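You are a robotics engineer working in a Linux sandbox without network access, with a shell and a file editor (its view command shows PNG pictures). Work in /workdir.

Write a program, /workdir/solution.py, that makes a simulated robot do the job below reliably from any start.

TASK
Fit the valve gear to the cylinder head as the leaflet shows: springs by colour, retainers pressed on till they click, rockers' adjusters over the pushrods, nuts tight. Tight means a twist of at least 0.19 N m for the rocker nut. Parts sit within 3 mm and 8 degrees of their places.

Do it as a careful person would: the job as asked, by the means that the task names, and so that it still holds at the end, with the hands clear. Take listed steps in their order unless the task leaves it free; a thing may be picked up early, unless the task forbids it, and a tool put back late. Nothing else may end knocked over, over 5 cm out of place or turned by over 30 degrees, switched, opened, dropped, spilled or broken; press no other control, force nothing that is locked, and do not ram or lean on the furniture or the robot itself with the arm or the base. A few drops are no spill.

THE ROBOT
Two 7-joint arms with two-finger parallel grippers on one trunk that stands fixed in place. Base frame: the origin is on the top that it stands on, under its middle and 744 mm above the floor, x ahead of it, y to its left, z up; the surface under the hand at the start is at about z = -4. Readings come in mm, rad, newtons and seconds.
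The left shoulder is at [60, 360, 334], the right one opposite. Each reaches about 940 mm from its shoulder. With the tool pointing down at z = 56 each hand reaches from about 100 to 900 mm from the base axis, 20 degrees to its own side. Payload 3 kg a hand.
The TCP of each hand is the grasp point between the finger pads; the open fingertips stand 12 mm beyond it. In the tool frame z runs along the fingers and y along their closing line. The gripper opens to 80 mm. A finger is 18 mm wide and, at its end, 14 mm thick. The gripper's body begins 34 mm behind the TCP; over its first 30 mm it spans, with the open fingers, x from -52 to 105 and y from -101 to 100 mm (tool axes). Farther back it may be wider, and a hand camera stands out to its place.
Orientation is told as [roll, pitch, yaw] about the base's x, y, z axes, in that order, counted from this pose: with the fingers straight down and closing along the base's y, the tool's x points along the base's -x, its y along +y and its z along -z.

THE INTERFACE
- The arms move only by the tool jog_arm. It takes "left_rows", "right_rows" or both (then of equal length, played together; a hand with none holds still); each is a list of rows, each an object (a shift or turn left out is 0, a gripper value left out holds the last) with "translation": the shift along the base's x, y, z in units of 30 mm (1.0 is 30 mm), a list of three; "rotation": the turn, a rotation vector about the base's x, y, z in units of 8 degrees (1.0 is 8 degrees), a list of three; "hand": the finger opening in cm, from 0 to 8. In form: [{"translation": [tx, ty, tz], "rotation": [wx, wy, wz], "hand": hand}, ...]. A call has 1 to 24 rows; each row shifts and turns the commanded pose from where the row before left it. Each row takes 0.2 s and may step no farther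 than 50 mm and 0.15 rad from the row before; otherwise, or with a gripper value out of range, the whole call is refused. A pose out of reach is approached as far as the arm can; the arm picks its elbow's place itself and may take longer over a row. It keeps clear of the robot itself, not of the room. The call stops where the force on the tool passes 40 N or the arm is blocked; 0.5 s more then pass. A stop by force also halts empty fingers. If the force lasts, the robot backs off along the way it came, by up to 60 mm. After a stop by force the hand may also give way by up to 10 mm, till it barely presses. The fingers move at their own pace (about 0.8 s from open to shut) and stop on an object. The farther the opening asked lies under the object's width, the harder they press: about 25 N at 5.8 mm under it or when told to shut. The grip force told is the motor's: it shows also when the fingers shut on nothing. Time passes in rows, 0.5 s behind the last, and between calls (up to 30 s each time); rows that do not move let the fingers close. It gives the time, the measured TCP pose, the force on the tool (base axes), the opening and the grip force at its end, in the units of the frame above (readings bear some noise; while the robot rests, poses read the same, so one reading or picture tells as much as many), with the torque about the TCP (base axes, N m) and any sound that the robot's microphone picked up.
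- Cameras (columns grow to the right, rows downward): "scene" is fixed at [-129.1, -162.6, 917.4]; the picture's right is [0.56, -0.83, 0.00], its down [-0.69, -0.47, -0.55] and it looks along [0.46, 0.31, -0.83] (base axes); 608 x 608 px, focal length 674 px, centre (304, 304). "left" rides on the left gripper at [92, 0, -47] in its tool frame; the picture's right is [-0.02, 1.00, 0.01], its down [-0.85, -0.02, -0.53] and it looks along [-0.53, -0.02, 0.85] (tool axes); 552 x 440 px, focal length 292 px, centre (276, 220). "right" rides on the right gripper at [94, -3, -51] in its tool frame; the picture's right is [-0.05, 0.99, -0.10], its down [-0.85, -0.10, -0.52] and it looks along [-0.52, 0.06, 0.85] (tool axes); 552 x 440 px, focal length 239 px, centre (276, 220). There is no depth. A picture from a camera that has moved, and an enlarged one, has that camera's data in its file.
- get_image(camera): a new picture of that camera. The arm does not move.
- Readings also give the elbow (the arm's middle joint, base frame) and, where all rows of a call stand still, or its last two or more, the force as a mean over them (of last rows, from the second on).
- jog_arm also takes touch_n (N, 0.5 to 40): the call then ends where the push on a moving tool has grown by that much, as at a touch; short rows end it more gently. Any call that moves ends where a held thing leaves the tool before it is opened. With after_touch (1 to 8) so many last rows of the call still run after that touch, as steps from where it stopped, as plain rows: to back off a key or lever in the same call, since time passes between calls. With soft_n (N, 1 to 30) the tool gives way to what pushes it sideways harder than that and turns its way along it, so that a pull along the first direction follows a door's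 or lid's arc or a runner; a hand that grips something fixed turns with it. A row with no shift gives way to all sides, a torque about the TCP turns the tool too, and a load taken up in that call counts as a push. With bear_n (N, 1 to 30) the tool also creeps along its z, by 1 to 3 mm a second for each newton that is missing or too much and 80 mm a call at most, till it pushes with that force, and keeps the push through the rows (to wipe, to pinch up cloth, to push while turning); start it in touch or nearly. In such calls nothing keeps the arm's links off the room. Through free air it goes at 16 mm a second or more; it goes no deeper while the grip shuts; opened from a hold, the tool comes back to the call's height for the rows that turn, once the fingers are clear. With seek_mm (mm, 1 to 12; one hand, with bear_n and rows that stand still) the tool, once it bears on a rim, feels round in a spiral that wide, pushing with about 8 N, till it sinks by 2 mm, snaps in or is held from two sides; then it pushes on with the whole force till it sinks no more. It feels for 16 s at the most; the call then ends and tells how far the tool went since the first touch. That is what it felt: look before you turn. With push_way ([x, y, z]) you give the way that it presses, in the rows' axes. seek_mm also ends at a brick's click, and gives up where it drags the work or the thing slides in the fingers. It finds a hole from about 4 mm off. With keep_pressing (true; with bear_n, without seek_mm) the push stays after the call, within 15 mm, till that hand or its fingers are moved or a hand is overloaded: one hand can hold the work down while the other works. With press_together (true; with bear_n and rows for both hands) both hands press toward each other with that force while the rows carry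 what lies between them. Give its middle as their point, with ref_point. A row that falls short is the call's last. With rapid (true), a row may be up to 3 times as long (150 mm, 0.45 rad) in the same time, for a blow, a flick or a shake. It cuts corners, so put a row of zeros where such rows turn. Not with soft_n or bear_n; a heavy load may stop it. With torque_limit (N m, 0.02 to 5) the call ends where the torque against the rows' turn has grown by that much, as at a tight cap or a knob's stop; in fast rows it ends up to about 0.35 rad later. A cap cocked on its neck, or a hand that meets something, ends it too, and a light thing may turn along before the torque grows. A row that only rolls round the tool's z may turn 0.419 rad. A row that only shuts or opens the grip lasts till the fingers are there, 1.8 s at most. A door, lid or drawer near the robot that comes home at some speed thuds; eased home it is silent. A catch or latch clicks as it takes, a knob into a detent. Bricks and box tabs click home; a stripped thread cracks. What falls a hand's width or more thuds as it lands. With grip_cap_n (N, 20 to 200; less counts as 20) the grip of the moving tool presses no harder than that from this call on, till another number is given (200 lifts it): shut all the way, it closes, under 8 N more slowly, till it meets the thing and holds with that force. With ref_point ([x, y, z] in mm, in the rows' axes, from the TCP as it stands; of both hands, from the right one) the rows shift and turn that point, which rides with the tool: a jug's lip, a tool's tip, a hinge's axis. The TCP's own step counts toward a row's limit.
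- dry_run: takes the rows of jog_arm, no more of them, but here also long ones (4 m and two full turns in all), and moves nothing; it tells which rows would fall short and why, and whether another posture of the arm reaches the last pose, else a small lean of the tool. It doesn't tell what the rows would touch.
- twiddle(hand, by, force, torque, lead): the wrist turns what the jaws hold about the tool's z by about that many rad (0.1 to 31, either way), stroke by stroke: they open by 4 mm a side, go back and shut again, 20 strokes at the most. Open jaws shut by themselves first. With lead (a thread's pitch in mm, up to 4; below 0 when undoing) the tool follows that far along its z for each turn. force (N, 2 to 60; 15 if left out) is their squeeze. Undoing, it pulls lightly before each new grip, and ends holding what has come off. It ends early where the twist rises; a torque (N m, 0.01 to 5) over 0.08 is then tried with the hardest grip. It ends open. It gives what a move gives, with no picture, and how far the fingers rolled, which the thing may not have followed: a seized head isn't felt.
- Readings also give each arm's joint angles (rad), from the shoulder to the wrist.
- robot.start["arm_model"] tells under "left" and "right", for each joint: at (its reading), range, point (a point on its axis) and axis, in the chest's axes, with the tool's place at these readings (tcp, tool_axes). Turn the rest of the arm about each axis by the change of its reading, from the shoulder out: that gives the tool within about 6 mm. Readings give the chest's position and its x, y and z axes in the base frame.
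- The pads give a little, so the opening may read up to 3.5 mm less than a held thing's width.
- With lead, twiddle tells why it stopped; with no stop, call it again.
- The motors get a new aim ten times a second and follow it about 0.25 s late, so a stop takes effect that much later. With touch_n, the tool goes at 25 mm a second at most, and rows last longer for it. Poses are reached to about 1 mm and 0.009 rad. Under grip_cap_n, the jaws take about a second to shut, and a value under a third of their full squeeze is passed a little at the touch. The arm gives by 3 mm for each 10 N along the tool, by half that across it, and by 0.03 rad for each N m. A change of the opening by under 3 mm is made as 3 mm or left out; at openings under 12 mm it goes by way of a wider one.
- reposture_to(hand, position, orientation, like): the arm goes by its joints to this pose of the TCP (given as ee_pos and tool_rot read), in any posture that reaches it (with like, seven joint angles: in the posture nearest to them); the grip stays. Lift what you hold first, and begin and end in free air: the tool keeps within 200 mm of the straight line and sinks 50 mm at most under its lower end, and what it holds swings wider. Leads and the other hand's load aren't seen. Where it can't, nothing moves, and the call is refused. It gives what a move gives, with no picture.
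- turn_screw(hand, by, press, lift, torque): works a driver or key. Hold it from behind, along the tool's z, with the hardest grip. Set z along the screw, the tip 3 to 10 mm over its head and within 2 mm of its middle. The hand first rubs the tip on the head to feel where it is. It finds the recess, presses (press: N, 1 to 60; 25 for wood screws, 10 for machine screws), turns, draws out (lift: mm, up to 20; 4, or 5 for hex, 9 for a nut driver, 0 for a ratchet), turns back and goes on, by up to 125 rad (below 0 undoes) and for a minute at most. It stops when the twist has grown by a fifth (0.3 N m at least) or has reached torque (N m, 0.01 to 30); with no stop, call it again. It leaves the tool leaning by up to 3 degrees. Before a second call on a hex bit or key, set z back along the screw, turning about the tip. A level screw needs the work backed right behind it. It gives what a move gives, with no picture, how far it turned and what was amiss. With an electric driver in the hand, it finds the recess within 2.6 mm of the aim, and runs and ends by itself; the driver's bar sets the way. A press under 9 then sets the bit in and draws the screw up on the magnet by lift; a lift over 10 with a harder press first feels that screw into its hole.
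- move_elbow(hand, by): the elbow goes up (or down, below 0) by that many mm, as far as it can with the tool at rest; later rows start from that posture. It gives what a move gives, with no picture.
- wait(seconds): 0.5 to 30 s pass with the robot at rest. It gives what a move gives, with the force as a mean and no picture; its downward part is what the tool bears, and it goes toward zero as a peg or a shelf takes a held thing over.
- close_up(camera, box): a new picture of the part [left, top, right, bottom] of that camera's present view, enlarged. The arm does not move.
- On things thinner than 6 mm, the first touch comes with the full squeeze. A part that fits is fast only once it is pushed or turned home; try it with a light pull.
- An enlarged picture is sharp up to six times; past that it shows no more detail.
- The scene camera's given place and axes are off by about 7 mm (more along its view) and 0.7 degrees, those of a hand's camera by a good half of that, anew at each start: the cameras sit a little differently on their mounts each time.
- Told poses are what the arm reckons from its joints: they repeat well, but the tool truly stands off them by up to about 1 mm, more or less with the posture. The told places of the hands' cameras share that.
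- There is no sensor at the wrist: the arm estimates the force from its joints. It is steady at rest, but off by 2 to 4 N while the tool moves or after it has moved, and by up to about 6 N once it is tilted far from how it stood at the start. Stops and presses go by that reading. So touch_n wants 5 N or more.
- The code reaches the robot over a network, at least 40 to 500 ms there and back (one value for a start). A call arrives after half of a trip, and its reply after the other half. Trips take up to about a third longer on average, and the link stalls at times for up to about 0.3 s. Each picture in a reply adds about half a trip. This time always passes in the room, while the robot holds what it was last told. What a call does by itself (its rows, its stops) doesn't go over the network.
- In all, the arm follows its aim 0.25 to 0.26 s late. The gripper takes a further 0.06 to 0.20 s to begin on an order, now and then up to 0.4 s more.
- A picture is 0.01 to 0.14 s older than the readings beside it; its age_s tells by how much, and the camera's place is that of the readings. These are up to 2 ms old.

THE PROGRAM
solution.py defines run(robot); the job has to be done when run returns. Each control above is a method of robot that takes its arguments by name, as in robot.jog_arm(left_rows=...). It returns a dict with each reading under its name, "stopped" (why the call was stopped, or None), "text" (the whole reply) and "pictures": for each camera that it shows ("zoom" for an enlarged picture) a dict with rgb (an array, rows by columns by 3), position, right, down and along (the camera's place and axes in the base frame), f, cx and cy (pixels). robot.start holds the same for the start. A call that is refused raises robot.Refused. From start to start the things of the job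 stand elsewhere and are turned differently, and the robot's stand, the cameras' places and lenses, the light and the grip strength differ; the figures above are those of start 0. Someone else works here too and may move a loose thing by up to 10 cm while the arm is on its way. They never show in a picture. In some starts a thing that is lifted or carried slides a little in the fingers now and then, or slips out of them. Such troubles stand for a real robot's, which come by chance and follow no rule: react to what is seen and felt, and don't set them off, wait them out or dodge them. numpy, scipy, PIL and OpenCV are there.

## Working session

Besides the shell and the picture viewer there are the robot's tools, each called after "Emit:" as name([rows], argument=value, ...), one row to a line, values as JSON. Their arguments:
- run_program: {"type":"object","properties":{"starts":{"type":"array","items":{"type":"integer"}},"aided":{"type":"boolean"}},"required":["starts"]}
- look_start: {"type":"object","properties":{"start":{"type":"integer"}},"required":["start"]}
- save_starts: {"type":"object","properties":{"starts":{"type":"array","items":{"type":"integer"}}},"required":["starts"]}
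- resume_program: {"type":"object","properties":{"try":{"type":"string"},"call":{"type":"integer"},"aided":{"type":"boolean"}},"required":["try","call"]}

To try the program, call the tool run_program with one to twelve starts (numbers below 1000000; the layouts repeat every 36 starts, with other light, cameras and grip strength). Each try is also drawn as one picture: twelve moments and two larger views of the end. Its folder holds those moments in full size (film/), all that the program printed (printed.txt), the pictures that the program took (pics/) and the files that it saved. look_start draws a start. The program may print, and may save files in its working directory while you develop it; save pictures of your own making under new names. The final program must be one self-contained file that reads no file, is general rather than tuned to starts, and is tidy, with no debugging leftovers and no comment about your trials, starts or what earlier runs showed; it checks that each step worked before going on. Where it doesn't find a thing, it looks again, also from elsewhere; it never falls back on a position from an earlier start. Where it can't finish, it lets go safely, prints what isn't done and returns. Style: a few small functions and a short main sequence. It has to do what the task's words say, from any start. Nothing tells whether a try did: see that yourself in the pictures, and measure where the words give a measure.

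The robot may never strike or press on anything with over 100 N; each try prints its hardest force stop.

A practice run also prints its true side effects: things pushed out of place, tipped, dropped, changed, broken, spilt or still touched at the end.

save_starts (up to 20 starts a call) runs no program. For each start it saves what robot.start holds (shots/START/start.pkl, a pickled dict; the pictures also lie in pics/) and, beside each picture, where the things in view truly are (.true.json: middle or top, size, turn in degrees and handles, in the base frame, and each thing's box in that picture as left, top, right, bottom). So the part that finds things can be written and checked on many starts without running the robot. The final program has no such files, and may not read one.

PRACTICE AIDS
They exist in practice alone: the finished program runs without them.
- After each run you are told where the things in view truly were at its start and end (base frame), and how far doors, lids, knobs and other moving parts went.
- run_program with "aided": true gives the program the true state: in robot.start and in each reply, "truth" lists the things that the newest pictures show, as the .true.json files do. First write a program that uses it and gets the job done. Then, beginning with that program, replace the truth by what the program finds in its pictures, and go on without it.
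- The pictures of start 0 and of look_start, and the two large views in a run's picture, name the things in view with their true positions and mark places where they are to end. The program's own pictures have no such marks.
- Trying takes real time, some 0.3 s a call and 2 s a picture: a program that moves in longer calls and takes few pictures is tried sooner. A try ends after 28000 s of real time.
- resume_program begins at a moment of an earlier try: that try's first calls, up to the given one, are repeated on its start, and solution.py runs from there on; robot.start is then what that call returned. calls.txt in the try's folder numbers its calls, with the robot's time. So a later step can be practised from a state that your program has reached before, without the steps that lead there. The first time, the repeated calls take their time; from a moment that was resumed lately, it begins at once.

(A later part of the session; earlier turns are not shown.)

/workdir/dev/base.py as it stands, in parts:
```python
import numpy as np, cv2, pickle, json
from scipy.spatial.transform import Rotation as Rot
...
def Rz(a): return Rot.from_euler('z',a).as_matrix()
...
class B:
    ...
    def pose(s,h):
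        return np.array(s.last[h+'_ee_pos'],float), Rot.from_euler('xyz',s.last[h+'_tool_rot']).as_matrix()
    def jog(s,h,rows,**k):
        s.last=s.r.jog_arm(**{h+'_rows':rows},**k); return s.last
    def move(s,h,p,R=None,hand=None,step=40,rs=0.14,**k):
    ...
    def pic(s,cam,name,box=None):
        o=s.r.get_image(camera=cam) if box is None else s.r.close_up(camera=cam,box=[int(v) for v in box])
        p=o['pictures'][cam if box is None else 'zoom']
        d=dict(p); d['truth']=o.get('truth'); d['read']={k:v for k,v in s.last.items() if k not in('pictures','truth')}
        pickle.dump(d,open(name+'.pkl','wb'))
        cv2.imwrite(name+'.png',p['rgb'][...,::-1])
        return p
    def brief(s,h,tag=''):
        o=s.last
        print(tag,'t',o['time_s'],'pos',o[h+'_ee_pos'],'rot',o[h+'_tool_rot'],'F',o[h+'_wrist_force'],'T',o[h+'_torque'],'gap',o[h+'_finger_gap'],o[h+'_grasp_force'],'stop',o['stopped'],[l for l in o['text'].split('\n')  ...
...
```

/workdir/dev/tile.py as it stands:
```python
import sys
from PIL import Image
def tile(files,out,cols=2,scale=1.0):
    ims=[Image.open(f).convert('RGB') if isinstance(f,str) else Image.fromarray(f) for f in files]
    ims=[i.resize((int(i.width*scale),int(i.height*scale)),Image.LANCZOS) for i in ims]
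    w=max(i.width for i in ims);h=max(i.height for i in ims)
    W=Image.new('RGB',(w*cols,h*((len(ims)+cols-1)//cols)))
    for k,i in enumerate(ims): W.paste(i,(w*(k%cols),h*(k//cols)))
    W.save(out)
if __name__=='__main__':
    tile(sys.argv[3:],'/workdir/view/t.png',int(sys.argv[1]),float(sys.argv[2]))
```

```bash
cd /workdir/runs/008_start0; grep -v "^\[{" printed.txt; python3 ../../dev/tile.py 3 .8 a[0-46-9].png
```

```text
STOP stopped in row 7 (left hand): the force on the tool passed its limit at 132 N (the readings are from after the stop); the commanded pose is now the measured one
grip t 9.6 pos [343.5, 437.1, 51.3] rot [0.004, 0.002, -0.003] F [1.4, -3.0, 2.3] T [0.28, 0.2, 0.09] gap 0.0 19.7 stop None ['stops so far: 1, the hardest at 132 N']
STOP stopped in row 7 (left hand): the force on the tool passed its limit at 40 N (the readings are from after the stop); the commanded pose is now the measured one
spring [268.18110127 127.48767365  80.84      ] t 17.5 pos [268.4, 127.2, 105.3] rot [-0.002, 0.001, -0.065] F [3.3, -0.1, -0.1] T [0.11, 0.25, -0.1] gap 0.0 0.0 stop stopped in row 7 (left hand): the force on the tool passed its limit at 40 N (the readings are from after the stop); the commanded pose is now the measured one ['stops so far: 2, the hardest at 132 N', 'stopped in row 7 (left hand): the force on the tool passed its limit at 40 N (the readings are from after the stop); the commanded pose is now the measured one']
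grip t 25.9 pos [292.1, 265.9, 184.5] rot [0.0, 0.0, -0.025] F [1.1, 0.6, 0.5] T [0.07, 0.12, 0.03] gap 0.0 19.5 stop None ['stops so far: 2, the hardest at 132 N']
STOP stopped in row 6 (left hand): the force on the tool changed by as much as was asked; the commanded pose now lies on the row's line, as far along as the tool got
ret [268.18110127 127.48767365  94.82      ] t 32.5 pos [268.8, 127.4, 105.4] rot [-0.003, 0.0, -0.066] F [0.6, -0.6, 1.0] T [0.09, 0.08, -0.03] gap 0.0 19.3 stop stopped in row 6 (left hand): the force on the tool changed by as much as was asked; the commanded pose now lies on the row's line, as far along as the tool got ['stops so far: 2, the hardest at 132 N', "stopped in row 6 (left hand): the force on the tool changed by as much as was asked; the commanded pose now lies on the row's line, as far along as the tool got"]
bear10 t 34.1 pos [268.7, 127.4, 105.2] rot [-0.003, 0.0, -0.066] F [-1.6, -0.2, 9.9] T [0.12, 0.09, 0.03] gap 0.0 19.9 stop None ['stops so far: 2, the hardest at 132 N']
bear15 t 35.8 pos [268.7, 127.3, 105.2] rot [-0.003, -0.002, -0.066] F [-2.1, 0.3, 13.6] T [0.1, 0.11, 0.0] gap 0.0 19.7 stop None ['stops so far: 2, the hardest at 132 N']
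bear20 t 37.4 pos [268.6, 127.3, 105.1] rot [-0.005, -0.002, -0.064] F [-3.1, 0.7, 19.5] T [0.11, 0.12, 0.04] gap 0.0 19.5 stop None ['stops so far: 2, the hardest at 132 N']
bear25 t 39.1 pos [268.6, 127.3, 105.1] rot [-0.005, -0.002, -0.064] F [-3.7, 0.8, 22.9] T [0.12, 0.14, 0.05] gap 0.0 19.1 stop None ['stops so far: 2, the hardest at 132 N']
bear30 t 40.7 pos [268.6, 127.3, 105.0] rot [-0.005, -0.002, -0.064] F [-5.3, 1.4, 31.7] T [0.1, 0.14, 0.03] gap 0.0 19.9 stop None ['stops so far: 2, the hardest at 132 N']
open t 43.2 pos [268.4, 127.3, 105.3] rot [-0.003, 0.0, -0.066] F [1.2, -0.4, 0.9] T [0.15, 0.19, 0.17] gap 31.9 0.1 stop None ['stops so far: 2, the hardest at 132 N']
grip t 52.4 pos [428.2, 374.6, 71.1] rot [0.005, -0.005, 0.001] F [1.6, -2.5, -0.1] T [0.23, 0.16, 0.09] gap 10.3 25.2 stop None ['stops so far: 2, the hardest at 132 N']
STOP stopped in row 12 (left hand): the force on the tool changed by as much as was asked; the commanded pose now lies on the row's line, as far along as the tool got
rod [327.73357141 124.11318039  89.606     ] t 61.5 pos [328.1, 124.4, 87.8] rot [-0.002, -0.003, -0.059] F [3.7, 0.3, 0.1] T [-0.03, 0.28, 0.08] gap 10.3 25.0 stop stopped in row 12 (left hand): the force on the tool changed by as much as was asked; the commanded pose now lies on the row's line, as far along as the tool got ['stops so far: 2, the hardest at 132 N', "stopped in row 12 (left hand): the force on the tool changed by as much as was asked; the commanded pose now lies on the row's line, as far along as the tool got"]
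bear t 63.1 pos [328.3, 124.6, 87.6] rot [-0.003, -0.005, -0.057] F [2.1, -0.4, 13.4] T [-0.07, 0.25, 0.07] gap 10.3 25.0 stop None ['stops so far: 2, the hardest at 132 N']
grip t 81.8 pos [287.5, -110.4, 24.9] rot [-0.003, 0.002, 2.788] F [0.3, 1.8, -0.2] T [-0.13, 0.08, 0.14] gap 18.2 25.0 stop None ['stops so far: 2, the hardest at 132 N']
STOP stopped in row 13 (right hand): the force on the tool changed by as much as was asked; the commanded pose now lies on the row's line, as far along as the tool got
rocker [298.38840421 125.79915118 105.58      ] t 95.3 pos [299.1, 125.8, 111.4] rot [0.0, 0.0, -0.063] F [0.7, -0.5, -1.0] T [-0.04, -0.11, 0.0] gap 18.2 25.1 stop stopped in row 13 (right hand): the force on the tool changed by as much as was asked; the commanded pose now lies on the row's line, as far along as the tool got ['stops so far: 2, the hardest at 132 N', "stopped in row 13 (right hand): the force on the tool changed by as much as was asked; the commanded pose now lies on the row's line, as far along as the tool got"]
bear t 96.9 pos [299.0, 126.2, 109.1] rot [0.002, -0.004, -0.064] F [-0.1, -7.9, 12.2] T [-0.02, -0.3, 0.11] gap 18.2 24.5 stop None ['stops so far: 2, the hardest at 132 N']
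grip t 106.4 pos [261.7, 3.6, 26.9] rot [-0.002, 0.002, 0.0] F [-0.5, -1.2, 0.4] T [-0.01, -0.15, -0.01] gap 22.0 25.0 stop None ['stops so far: 2, the hardest at 132 N']
STOP stopped in row 7 (right hand): the force on the tool changed by as much as was asked; the commanded pose now lies on the row's line, as far along as the tool got
nut [298.38840421 125.79915118 124.312     ] t 113.9 pos [297.9, 125.6, 130.2] rot [0.002, -0.002, -0.061] F [0.5, 1.3, 0.8] T [-0.14, 0.06, 0.07] gap 22.0 24.3 stop stopped in row 7 (right hand): the force on the tool changed by as much as was asked; the commanded pose now lies on the row's line, as far along as the tool got ['stops so far: 2, the hardest at 132 N', "stopped in row 7 (right hand): the force on the tool changed by as much as was asked; the commanded pose now lies on the row's line, as far along as the tool got"]
tw t 140.9 pos [298.7, 125.6, 129.1] rot [-0.004, -0.002, -0.061] F [0.6, 0.5, -0.5] T [0.0, 0.08, -0.03] gap 35.0 0.1 stop None ['stops so far: 2, the hardest at 132 N', 'fingers rolled: 6.283', 'strokes: 3']
tw t 169.5 pos [298.8, 125.6, 127.4] rot [-0.007, 0.004, -0.063] F [0.1, 0.2, -1.2] T [-0.09, 0.03, -0.06] gap 35.3 0.0 stop None ['stops so far: 2, the hardest at 132 N', 'fingers rolled: 6.283', 'strokes: 3']
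tw t 198.1 pos [298.8, 125.7, 126.3] rot [-0.012, 0.003, -0.063] F [0.4, 1.3, 0.5] T [-0.15, 0.09, 0.05] gap 35.3 0.0 stop None ['stops so far: 2, the hardest at 132 N', 'fingers rolled: 6.283', 'strokes: 3']
tw t 226.6 pos [299.0, 125.8, 125.1] rot [-0.016, 0.002, -0.054] F [-0.1, 1.2, 0.2] T [-0.27, -0.02, 0.04] gap 35.3 0.1 stop None ['stops so far: 2, the hardest at 132 N', 'fingers rolled: 6.283', 'strokes: 3']
```

View /workdir/view/t.png

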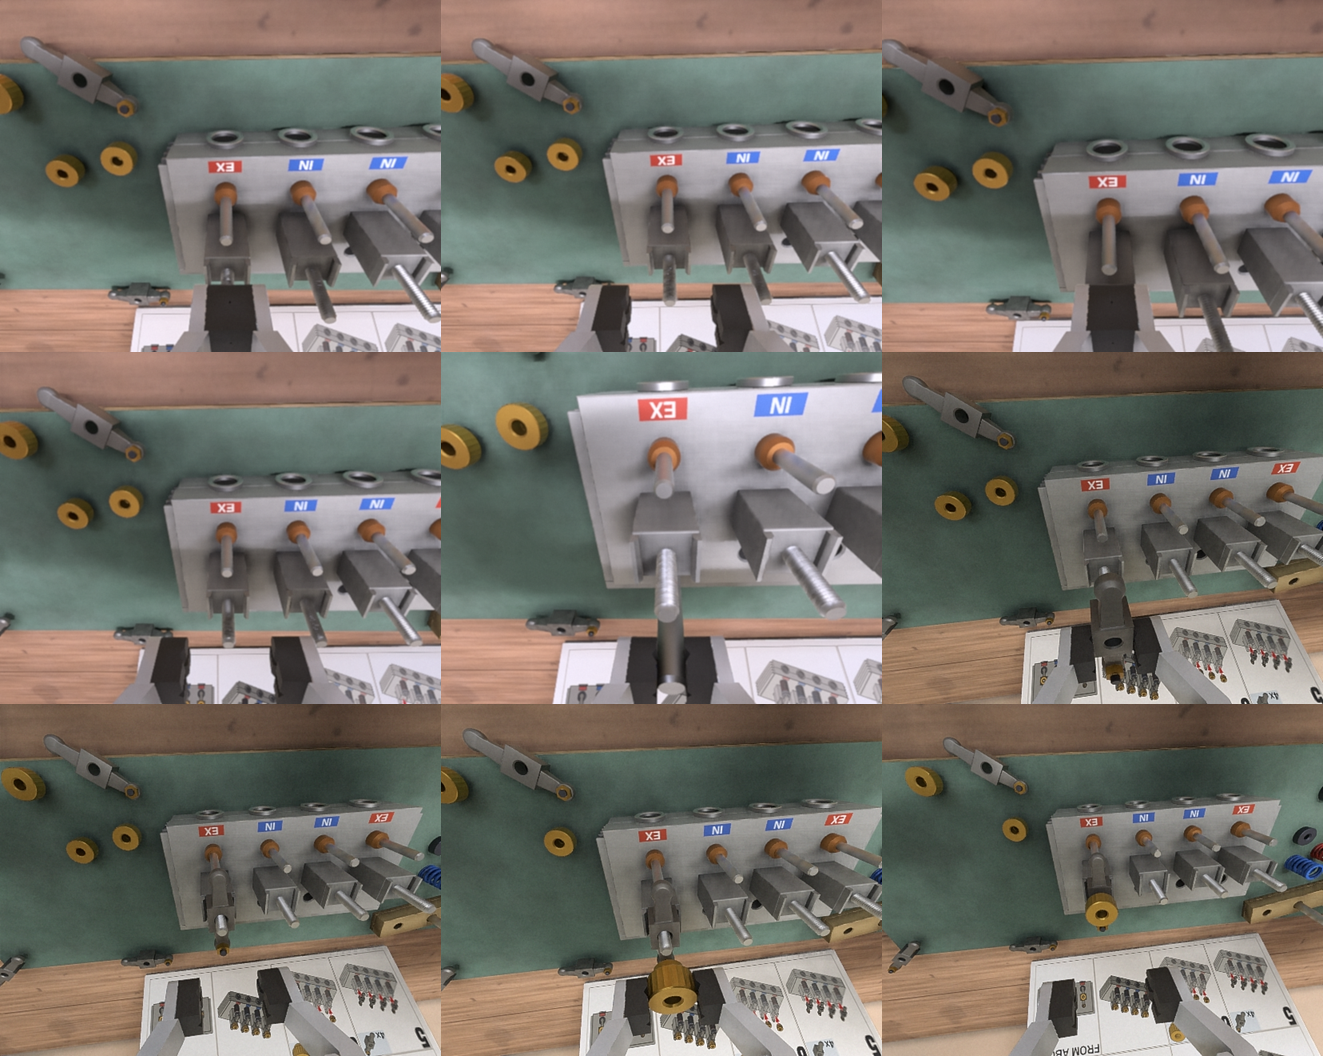

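```bash
cd /workdir; cat > dev/e6.py <<'EOF'
SH={'left':np.array([60,360.]),'right':np.array([60,-360.])}
def travel(b,h,p,yaw_rel,pitch,absyaw=None):
    p0,Ra=b.pose(h); p=np.array(p,float)
    az=lambda q:np.arctan2(*(q[:2]-SH[h])[::-1])
    mid=-.785 if h=='left' else .785
    y0=np.arctan2(Ra[1,0]-Ra[0,1],Ra[0,0]+Ra[1,1]); y0=az(p0)+mid+(y0-az(p0)-mid+np.pi)%(2*np.pi)-np.pi
    y1=az(p)+yaw_rel if absyaw is None else absyaw
    s0=Rot.from_matrix(Ra@Rz(-y0)).as_rotvec(); s1=Rz(y1)@np.array([0,pitch,0])
    n=int(max(np.linalg.norm(p-p0)/38,(abs(y1-y0)+np.linalg.norm(s1-s0))/.14))+1
    rows=[];q0=p0
    for t in np.arange(1,n+1)/n:
        q=p0+t*(p-p0); R=Rot.from_rotvec(s0+t*(s1-s0)).as_matrix()@Rz(y0+t*(y1-y0))
        rows.append({'translation':list((q-q0)/30),'rotation':list(np.degrees(Rot.from_matrix(R@Ra.T).as_rotvec())/8)}); q0,Ra=q,R
    for i in range(0,n,24): b.jog(h,rows[i:i+24])
    b.brief(h,str(p)); print(b.last[h+'_joint angles'])
def run(robot):
    import time; t0=time.time()
    b=B(robot)
    H=np.array([t for t in robot.start['truth'] if t['name']=='cylinder head'][0]['centre'])
    for h,s in (('left',1),('right',-1)):
        p,_=b.pose(h); b.move(h,[min(p[0],450),p[1],max(p[2],330)])
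    travel(b,'right',[350,-620,300],0,0)
    for h,s in (('left',1),('right',-1)):
        for i,y in enumerate([560,380,200,20] if s>0 else [-500,-320,-140,40]):
            travel(b,h,[384-.15*y,y,260],0,.55,absyaw=0); b.pic(h,f'S{h}{i}')
        d=H[:2]-SH[h]; c=SH[h]+d/np.linalg.norm(d)*np.clip(np.linalg.norm(d),330,700)
        for i,yr in enumerate([1.5,0,-1.5,-3]):
            travel(b,h,[*c,190],s*yr,0); b.pic(h,f'C{h}{i}')
        if s>0: 
            travel(b,h,[400,360,280],0,0); travel(b,h,[350,620,300],0,0)
    b.pic('scene','scene')
    print('real',time.time()-t0)
EOF
cat dev/base.py dev/e6.py | sed "s/^    def brief(s,h,tag=''):/    def brief(s,h,tag=''):/; s/^import numpy as np, cv2, pickle, json/import numpy as np, cv2, pickle, json, builtins\ndef print(*a):\n    with open('log.txt','a') as f: builtins.print(*a,file=f)/" > solution.py
```

```text
(no output)
```

Emit:
run_program(starts=[1,2,3,10,11,13], aided=true)

```text
start 1: the program ran to its end; ended at 58 s after 39 calls; force stops 0; side effects: none; picture: runs/009_start1/film.png
truly, at the start (base frame, mm): cylinder head middle [298.0, 130.0, 64.0], turned -92.0 degrees; red valve spring middle [367.0, 331.0, 22.0], turned 103.0 degrees; pushrod middle [418.0, 289.0, 44.0], turned 63.0 degrees; rocker arm middle [175.0, 109.0, 5.0], turned 3.0 degrees; blue valve spring middle [381.0, 445.0, 22.0], turned 144.0 degrees; pushrod middle [422.0, 340.0, 44.0], turned 93.0 degrees; rocker arm middle [406.0, 149.0, 16.0], turned -4.0 degrees; blue valve spring middle [333.0, 310.0, 22.0], turned -49.0 degrees; pushrod middle [425.0, 391.0, 44.0], turned 159.0 degrees; rocker arm middle [305.0, -121.0, 16.0], turned 159.0 degrees; red valve spring middle [322.0, 382.0,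 22.0], turned -19.0 degrees; pushrod middle [429.0, 443.0, 44.0], turned -97.0 degrees; rocker arm middle [168.0, -192.0, 9.0], turned -38.0 degrees; spring retainer middle [171.0, 431.0, -2.0], turned 125.0 degrees; rocker nut middle [248.0, -33.0, 13.0], turned -160.0 degrees; spring retainer middle [261.0, 404.0, 9.0], turned 119.0 degrees
truly, at the end (base frame, mm): cylinder head middle [298.0, 130.0, 64.0], turned -92.0 degrees; red valve spring middle [367.0, 331.0, 22.0], turned 103.0 degrees; pushrod middle [418.0, 289.0, 44.0], turned 63.0 degrees; rocker arm middle [175.0, 109.0, 5.0], turned 3.0 degrees; blue valve spring middle [381.0, 445.0, 22.0], turned 144.0 degrees; pushrod middle [422.0, 340.0, 44.0], turned 93.0 degrees; rocker arm middle [406.0, 149.0, 16.0], turned -4.0 degrees; blue valve spring middle [333.0, 310.0, 22.0], turned -49.0 degrees; pushrod middle [425.0, 391.0, 44.0], turned 159.0 degrees; rocker arm middle [305.0, -121.0, 16.0], turned 159.0 degrees; red valve spring middle [322.0, 382.0, 22.0], turned -19.0 degrees; rocker arm middle [168.0, -192.0, 9.0], turned -38.0 degrees; spring retainer middle [171.0, 431.0, -2.0], turned 125.0 degrees; rocker nut middle [248.0, -33.0, 13.0], turned -160.0 degrees; spring retainer middle [261.0, 404.0, 9.0], turned 119.0 degrees; rocker nut middle [223.0, -102.0, 13.0], turned -41.0 degrees

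start 2: the program ran to its end; ended at 53 s after 39 calls; force stops 0; side effects: none; picture: runs/009_start2/film.png
truly, at the start (base frame, mm): cylinder head middle [287.0, 134.0, 70.0], turned -91.0 degrees; red valve spring middle [310.0, 309.0, 28.0], turned 1.0 degrees; pushrod middle [404.0, 359.0, 50.0], turned 33.0 degrees; rocker arm middle [152.0, -37.0, 9.0], turned 11.0 degrees; blue valve spring middle [313.0, 508.0, 28.0], turned -68.0 degrees; pushrod middle [391.0, 408.0, 50.0], turned -177.0 degrees; rocker arm middle [352.0, -102.0, 22.0], turned -75.0 degrees; blue valve spring middle [311.0, 362.0, 28.0], turned 151.0 degrees; pushrod middle [377.0, 457.0, 50.0], turned 176.0 degrees; rocker arm middle [382.0, -48.0, 22.0], turned -66.0 degrees; red valve spring middle [306.0, 433.0, 28.0], turned -59.0 degrees; pushrod middle [364.0, 507.0, 50.0], turned 13.0 degrees; rocker arm middle [198.0, -244.0, 22.0], turned 66.0 degrees; spring retainer middle [193.0, 529.0, 15.0], turned 88.0 degrees; rocker nut middle [290.0, -69.0, 20.0], turned -40.0 degrees; spring retainer middle [180.0, 446.0, 15.0], turned 55.0 degrees
truly, at the end (base frame, mm): cylinder head middle [287.0, 134.0, 70.0], turned -91.0 degrees; red valve spring middle [310.0, 309.0, 28.0], turned 1.0 degrees; pushrod middle [404.0, 359.0, 50.0], turned 33.0 degrees; rocker arm middle [152.0, -37.0, 9.0], turned 11.0 degrees; blue valve spring middle [313.0, 508.0, 28.0], turned -68.0 degrees; pushrod middle [391.0, 408.0, 50.0], turned -177.0 degrees; rocker arm middle [352.0, -102.0, 22.0], turned -75.0 degrees; blue valve spring middle [311.0, 362.0, 28.0], turned 151.0 degrees; pushrod middle [377.0, 457.0, 50.0], turned 176.0 degrees; rocker arm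 middle [382.0, -48.0, 22.0], turned -66.0 degrees; red valve spring middle [306.0, 433.0, 28.0], turned -59.0 degrees; pushrod middle [364.0, 507.0, 50.0], turned 13.0 degrees; rocker arm middle [198.0, -244.0, 22.0], turned 66.0 degrees; spring retainer middle [193.0, 529.0, 15.0], turned 88.0 degrees; rocker nut middle [290.0, -69.0, 20.0], turned -40.0 degrees; spring retainer middle [180.0, 446.0, 15.0], turned 55.0 degrees

start 3: the program ran to its end; ended at 58 s after 39 calls; force stops 0; side effects: none; picture: runs/009_start3/film.png
truly, at the start (base frame, mm): cylinder head middle [284.0, 94.0, 67.0], turned -26.0 degrees; red valve spring middle [386.0, 333.0, 27.0], turned 30.0 degrees; pushrod middle [421.0, 279.0, 48.0], turned -139.0 degrees; rocker arm middle [430.0, -205.0, 10.0], turned 13.0 degrees; blue valve spring middle [376.0, 371.0, 27.0], turned 153.0 degrees; pushrod middle [437.0, 326.0, 48.0], turned 5.0 degrees; rocker arm middle [144.0, -17.0, 11.0], turned -97.0 degrees; blue valve spring middle [344.0, 266.0, 27.0], turned -74.0 degrees; pushrod middle [452.0, 373.0, 48.0], turned 52.0 degrees; rocker arm middle [340.0, -93.0, 21.0], turned 51.0 degrees; red valve spring middle [373.0, 407.0, 27.0], turned 171.0 degrees; pushrod middle [468.0, 420.0, 48.0], turned -132.0 degrees; rocker arm middle [317.0, -317.0, 11.0], turned 145.0 degrees; spring retainer middle [285.0, 487.0, 10.0], turned -9.0 degrees; rocker nut middle [176.0, -95.0, 19.0], turned 73.0 degrees; spring retainer middle [318.0, 432.0, 14.0], turned -110.0 degrees
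truly, at the end (base frame, mm): cylinder head middle [284.0, 94.0, 67.0], turned -26.0 degrees; red valve spring middle [386.0, 333.0, 27.0], turned 30.0 degrees; pushrod middle [421.0, 279.0, 48.0], turned -139.0 degrees; rocker arm middle [430.0, -205.0, 10.0], turned 13.0 degrees; blue valve spring middle [376.0, 371.0, 27.0], turned 153.0 degrees; pushrod middle [437.0, 326.0, 48.0], turned 5.0 degrees; rocker arm middle [144.0, -17.0, 11.0], turned -97.0 degrees; blue valve spring middle [344.0, 266.0, 27.0], turned -74.0 degrees; pushrod middle [452.0, 373.0, 48.0], turned 52.0 degrees; rocker arm middle [340.0, -93.0, 21.0], turned 51.0 degrees; red valve spring middle [373.0, 407.0, 27.0], turned 171.0 degrees; pushrod middle [468.0, 420.0, 48.0], turned -132.0 degrees; rocker arm middle [317.0, -317.0, 11.0], turned 145.0 degrees; spring retainer middle [285.0, 487.0, 10.0], turned -9.0 degrees; rocker nut middle [176.0, -95.0, 19.0], turned 73.0 degrees; spring retainer middle [318.0, 432.0, 14.0], turned -110.0 degrees

start 10: the program ran to its end; ended at 54 s after 39 calls; force stops 0; side effects: none; picture: runs/009_start10/film.png
truly, at the start (base frame, mm): cylinder head middle [264.0, 85.0, 69.0], turned -88.0 degrees; red valve spring middle [268.0, 323.0, 26.0], turned 6.0 degrees; pushrod middle [384.0, 236.0, 49.0], turned 6.0 degrees; rocker arm middle [293.0, -161.0, 20.0], turned 8.0 degrees; blue valve spring middle [291.0, 383.0, 26.0], turned 97.0 degrees; pushrod middle [371.0, 287.0, 49.0], turned 138.0 degrees; rocker arm middle [152.0, -2.0, 10.0], turned 147.0 degrees; blue valve spring middle [294.0, 454.0, 26.0], turned 67.0 degrees; pushrod middle [358.0, 338.0, 49.0], turned -81.0 degrees; rocker arm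 middle [369.0, -162.0, 20.0], turned -173.0 degrees; red valve spring middle [277.0, 254.0, 26.0], turned 4.0 degrees; pushrod middle [344.0, 388.0, 49.0], turned 150.0 degrees; rocker arm middle [324.0, -305.0, 11.0], turned 16.0 degrees; rocker nut middle [197.0, -113.0, 18.0], turned -1.0 degrees; spring retainer middle [174.0, 390.0, 13.0], turned 153.0 degrees; rocker nut middle [248.0, -130.0, 18.0], turned 13.0 degrees
truly, at the end (base frame, mm): cylinder head middle [264.0, 85.0, 69.0], turned -88.0 degrees; red valve spring middle [268.0, 323.0, 26.0], turned 6.0 degrees; pushrod middle [384.0, 236.0, 49.0], turned 6.0 degrees; rocker arm middle [293.0, -161.0, 20.0], turned 8.0 degrees; blue valve spring middle [291.0, 383.0, 26.0], turned 97.0 degrees; pushrod middle [371.0, 287.0, 49.0], turned 138.0 degrees; rocker arm middle [152.0, -2.0, 10.0], turned 147.0 degrees; blue valve spring middle [294.0, 454.0, 26.0], turned 67.0 degrees; pushrod middle [358.0, 338.0, 49.0], turned -81.0 degrees; rocker arm middle [369.0, -162.0, 20.0], turned -173.0 degrees; red valve spring middle [277.0, 254.0, 26.0], turned 4.0 degrees; pushrod middle [344.0, 388.0, 49.0], turned 150.0 degrees; rocker arm middle [324.0, -305.0, 11.0], turned 16.0 degrees; spring retainer middle [118.0, 491.0, 2.0], turned 26.0 degrees; rocker nut middle [197.0, -113.0, 18.0], turned -1.0 degrees; spring retainer middle [174.0, 390.0, 13.0], turned 153.0 degrees

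start 11: the program ran to its end; ended at 55 s after 39 calls; force stops 0; side effects: none; picture: runs/009_start11/film.png
truly, at the start (base frame, mm): cylinder head middle [263.0, 110.0, 73.0], turned -90.0 degrees; red valve spring middle [314.0, 318.0, 29.0], turned 146.0 degrees; pushrod middle [377.0, 311.0, 53.0], turned -24.0 degrees; rocker arm middle [284.0, -285.0, 23.0], turned 72.0 degrees; blue valve spring middle [303.0, 441.0, 29.0], turned 87.0 degrees; pushrod middle [380.0, 364.0, 53.0], turned 16.0 degrees; rocker arm middle [149.0, -63.0, 16.0], turned -40.0 degrees; blue valve spring middle [370.0, 210.0, 29.0], turned 133.0 degrees; pushrod middle [384.0, 417.0, 53.0], turned 98.0 degrees; rocker arm middle [143.0, 24.0, 13.0], turned 158.0 degrees; red valve spring middle [306.0, 377.0, 29.0], turned 178.0 degrees; pushrod middle [387.0, 471.0, 53.0], turned -18.0 degrees; rocker arm middle [286.0, -208.0, 23.0], turned -125.0 degrees; spring retainer middle [216.0, 462.0, 16.0], turned 175.0 degrees; rocker nut middle [258.0, -61.0, 21.0], turned -175.0 degrees; spring retainer middle [239.0, 378.0, 16.0], turned 178.0 degrees
truly, at the end (base frame, mm): cylinder head middle [263.0, 110.0, 73.0], turned -90.0 degrees; red valve spring middle [314.0, 318.0, 29.0], turned 146.0 degrees; pushrod middle [377.0, 311.0, 53.0], turned -24.0 degrees; blue valve spring middle [303.0, 441.0, 29.0], turned 87.0 degrees; pushrod middle [380.0, 364.0, 53.0], turned 16.0 degrees; rocker arm middle [149.0, -63.0, 16.0], turned -40.0 degrees; blue valve spring middle [370.0, 210.0, 29.0], turned 133.0 degrees; pushrod middle [384.0, 417.0, 53.0], turned 98.0 degrees; rocker arm middle [143.0, 24.0, 13.0], turned 158.0 degrees; red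 valve spring middle [306.0, 377.0, 29.0], turned 178.0 degrees; pushrod middle [387.0, 471.0, 53.0], turned -18.0 degrees; rocker arm middle [286.0, -208.0, 23.0], turned -125.0 degrees; spring retainer middle [216.0, 462.0, 16.0], turned 175.0 degrees; rocker nut middle [258.0, -61.0, 21.0], turned -175.0 degrees; spring retainer middle [239.0, 378.0, 16.0], turned 178.0 degrees; rocker nut middle [219.0, -150.0, 21.0], turned 74.0 degrees

start 13: the program ran to its end; ended at 53 s after 39 calls; force stops 0; side effects: none; picture: runs/009_start13/film.png
truly, at the start (base frame, mm): cylinder head middle [254.0, 143.0, 63.0], turned -77.0 degrees; red valve spring middle [275.0, 487.0, 22.0], turned -154.0 degrees; pushrod middle [379.0, 332.0, 44.0], turned 61.0 degrees; rocker arm middle [165.0, -269.0, 1.0], turned -141.0 degrees; blue valve spring middle [293.0, 392.0, 22.0], turned 102.0 degrees; pushrod middle [364.0, 380.0, 44.0], turned 173.0 degrees; rocker arm middle [465.0, -90.0, 6.0], turned 81.0 degrees; blue valve spring middle [363.0, 249.0, 22.0], turned 137.0 degrees; pushrod middle [349.0, 428.0, 44.0], turned 62.0 degrees; rocker arm middle [436.0, -199.0, 16.0], turned -139.0 degrees; red valve spring middle [247.0, 435.0, 22.0], turned 128.0 degrees; pushrod middle [333.0, 476.0, 44.0], turned -134.0 degrees; rocker arm middle [348.0, -214.0, 16.0], turned -28.0 degrees; spring retainer middle [163.0, 473.0, 9.0], turned 114.0 degrees; rocker nut middle [226.0, -21.0, 14.0], turned -9.0 degrees; spring retainer middle [188.0, 419.0, 9.0], turned 81.0 degrees
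truly, at the end (base frame, mm): cylinder head middle [254.0, 143.0, 63.0], turned -77.0 degrees; red valve spring middle [275.0, 487.0, 22.0], turned -154.0 degrees; pushrod middle [379.0, 332.0, 44.0], turned 61.0 degrees; rocker arm middle [165.0, -269.0, 1.0], turned -141.0 degrees; blue valve spring middle [293.0, 392.0, 22.0], turned 102.0 degrees; pushrod middle [364.0, 380.0, 44.0], turned 173.0 degrees; rocker arm middle [465.0, -90.0, 6.0], turned 81.0 degrees; blue valve spring middle [363.0, 249.0, 22.0], turned 137.0 degrees; pushrod middle [349.0, 428.0, 44.0], turned 62.0 degrees; rocker arm middle [436.0, -199.0, 16.0], turned -139.0 degrees; red valve spring middle [247.0, 435.0, 22.0], turned 128.0 degrees; pushrod middle [333.0, 476.0, 44.0], turned -134.0 degrees; rocker arm middle [348.0, -214.0, 16.0], turned -28.0 degrees; spring retainer middle [163.0, 473.0, 9.0], turned 114.0 degrees; rocker nut middle [226.0, -21.0, 14.0], turned -9.0 degrees; spring retainer middle [188.0, 419.0, 9.0], turned 81.0 degrees
```

```bash
cd /workdir/runs; grep -H real */log.txt; grep -c reach */log.txt; df -h . | tail -1; du -sh .; cd *_start2; python3 ../../dev/tile.py 4 .7 Sright[0-3].png Sleft[0-3].png
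```

```text
009_start1/log.txt:real 46.006186962127686
009_start10/log.txt:real 46.367507457733154
009_start11/log.txt:real 45.629066467285156
009_start13/log.txt:real 46.173561573028564
009_start2/log.txt:real 44.1430766582489
009_start3/log.txt:real 47.08385944366455
009_start1/log.txt:0
009_start10/log.txt:0
009_start11/log.txt:0
009_start13/log.txt:0
009_start2/log.txt:0
009_start3/log.txt:0
/dev/vda        252G  1.9G   80G   3% /
310M	.
```

View /workdir/view/t.png

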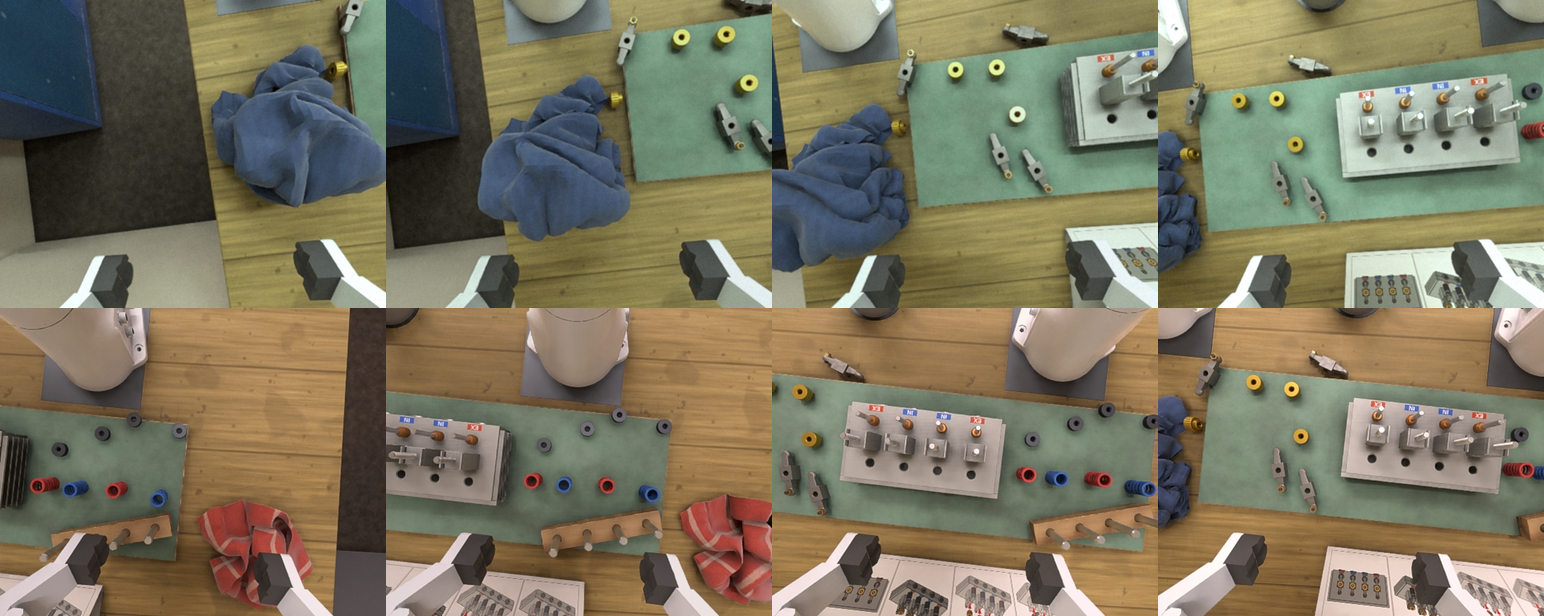

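```bash
cd /workdir
python3 - <<'EOF'
import pickle,numpy as np
A=[]
for s in list(range(40))+[72,73]:
    p=pickle.load(open(f'/workdir/shots/{s}/start.pkl','rb'))
    for h in('left','right'):
        c=p['pictures'][h]; A.append(np.r_[c['position']-p[h+'_ee_pos'],c['along'],c['right'],c['f'],p[h+'_ee_pos'],p[h+'_tool_rot'],p[h+'_joint angles'][2]])
A=np.array(A); np.set_printoptions(precision=2,suppress=True,linewidth=200); print(A.min(0));print(A.max(0)); print(A[0],A[72],A[80],sep='\n')
EOF
```

```text
[ -94.5    -6.2    45.2     0.49   -0.07   -0.87   -0.11    0.99   -0.09  231.9   364.6  -538.3   266.5    -0.     -0.     -0.01   -0.42]
[-82.7    6.2   52.4    0.63   0.07  -0.78   0.12   1.     0.1  293.7  664.7  512.3  376.5    0.01   0.     0.     1.03]
[-90.8   -0.2   47.     0.53  -0.02  -0.85   0.03   1.    -0.01 292.2  387.3  456.4  271.5    0.     0.    -0.     0.07]
[-87.2    2.7   46.6    0.51  -0.01  -0.86   0.05   1.     0.01 280.6  420.8  507.4  373.8    0.    -0.     0.     0.02]
[-88.1    1.8   49.4    0.57  -0.06  -0.82   0.09   1.    -0.   235.7  472.6  477.4  331.5    0.     0.     0.    -0.01]
```

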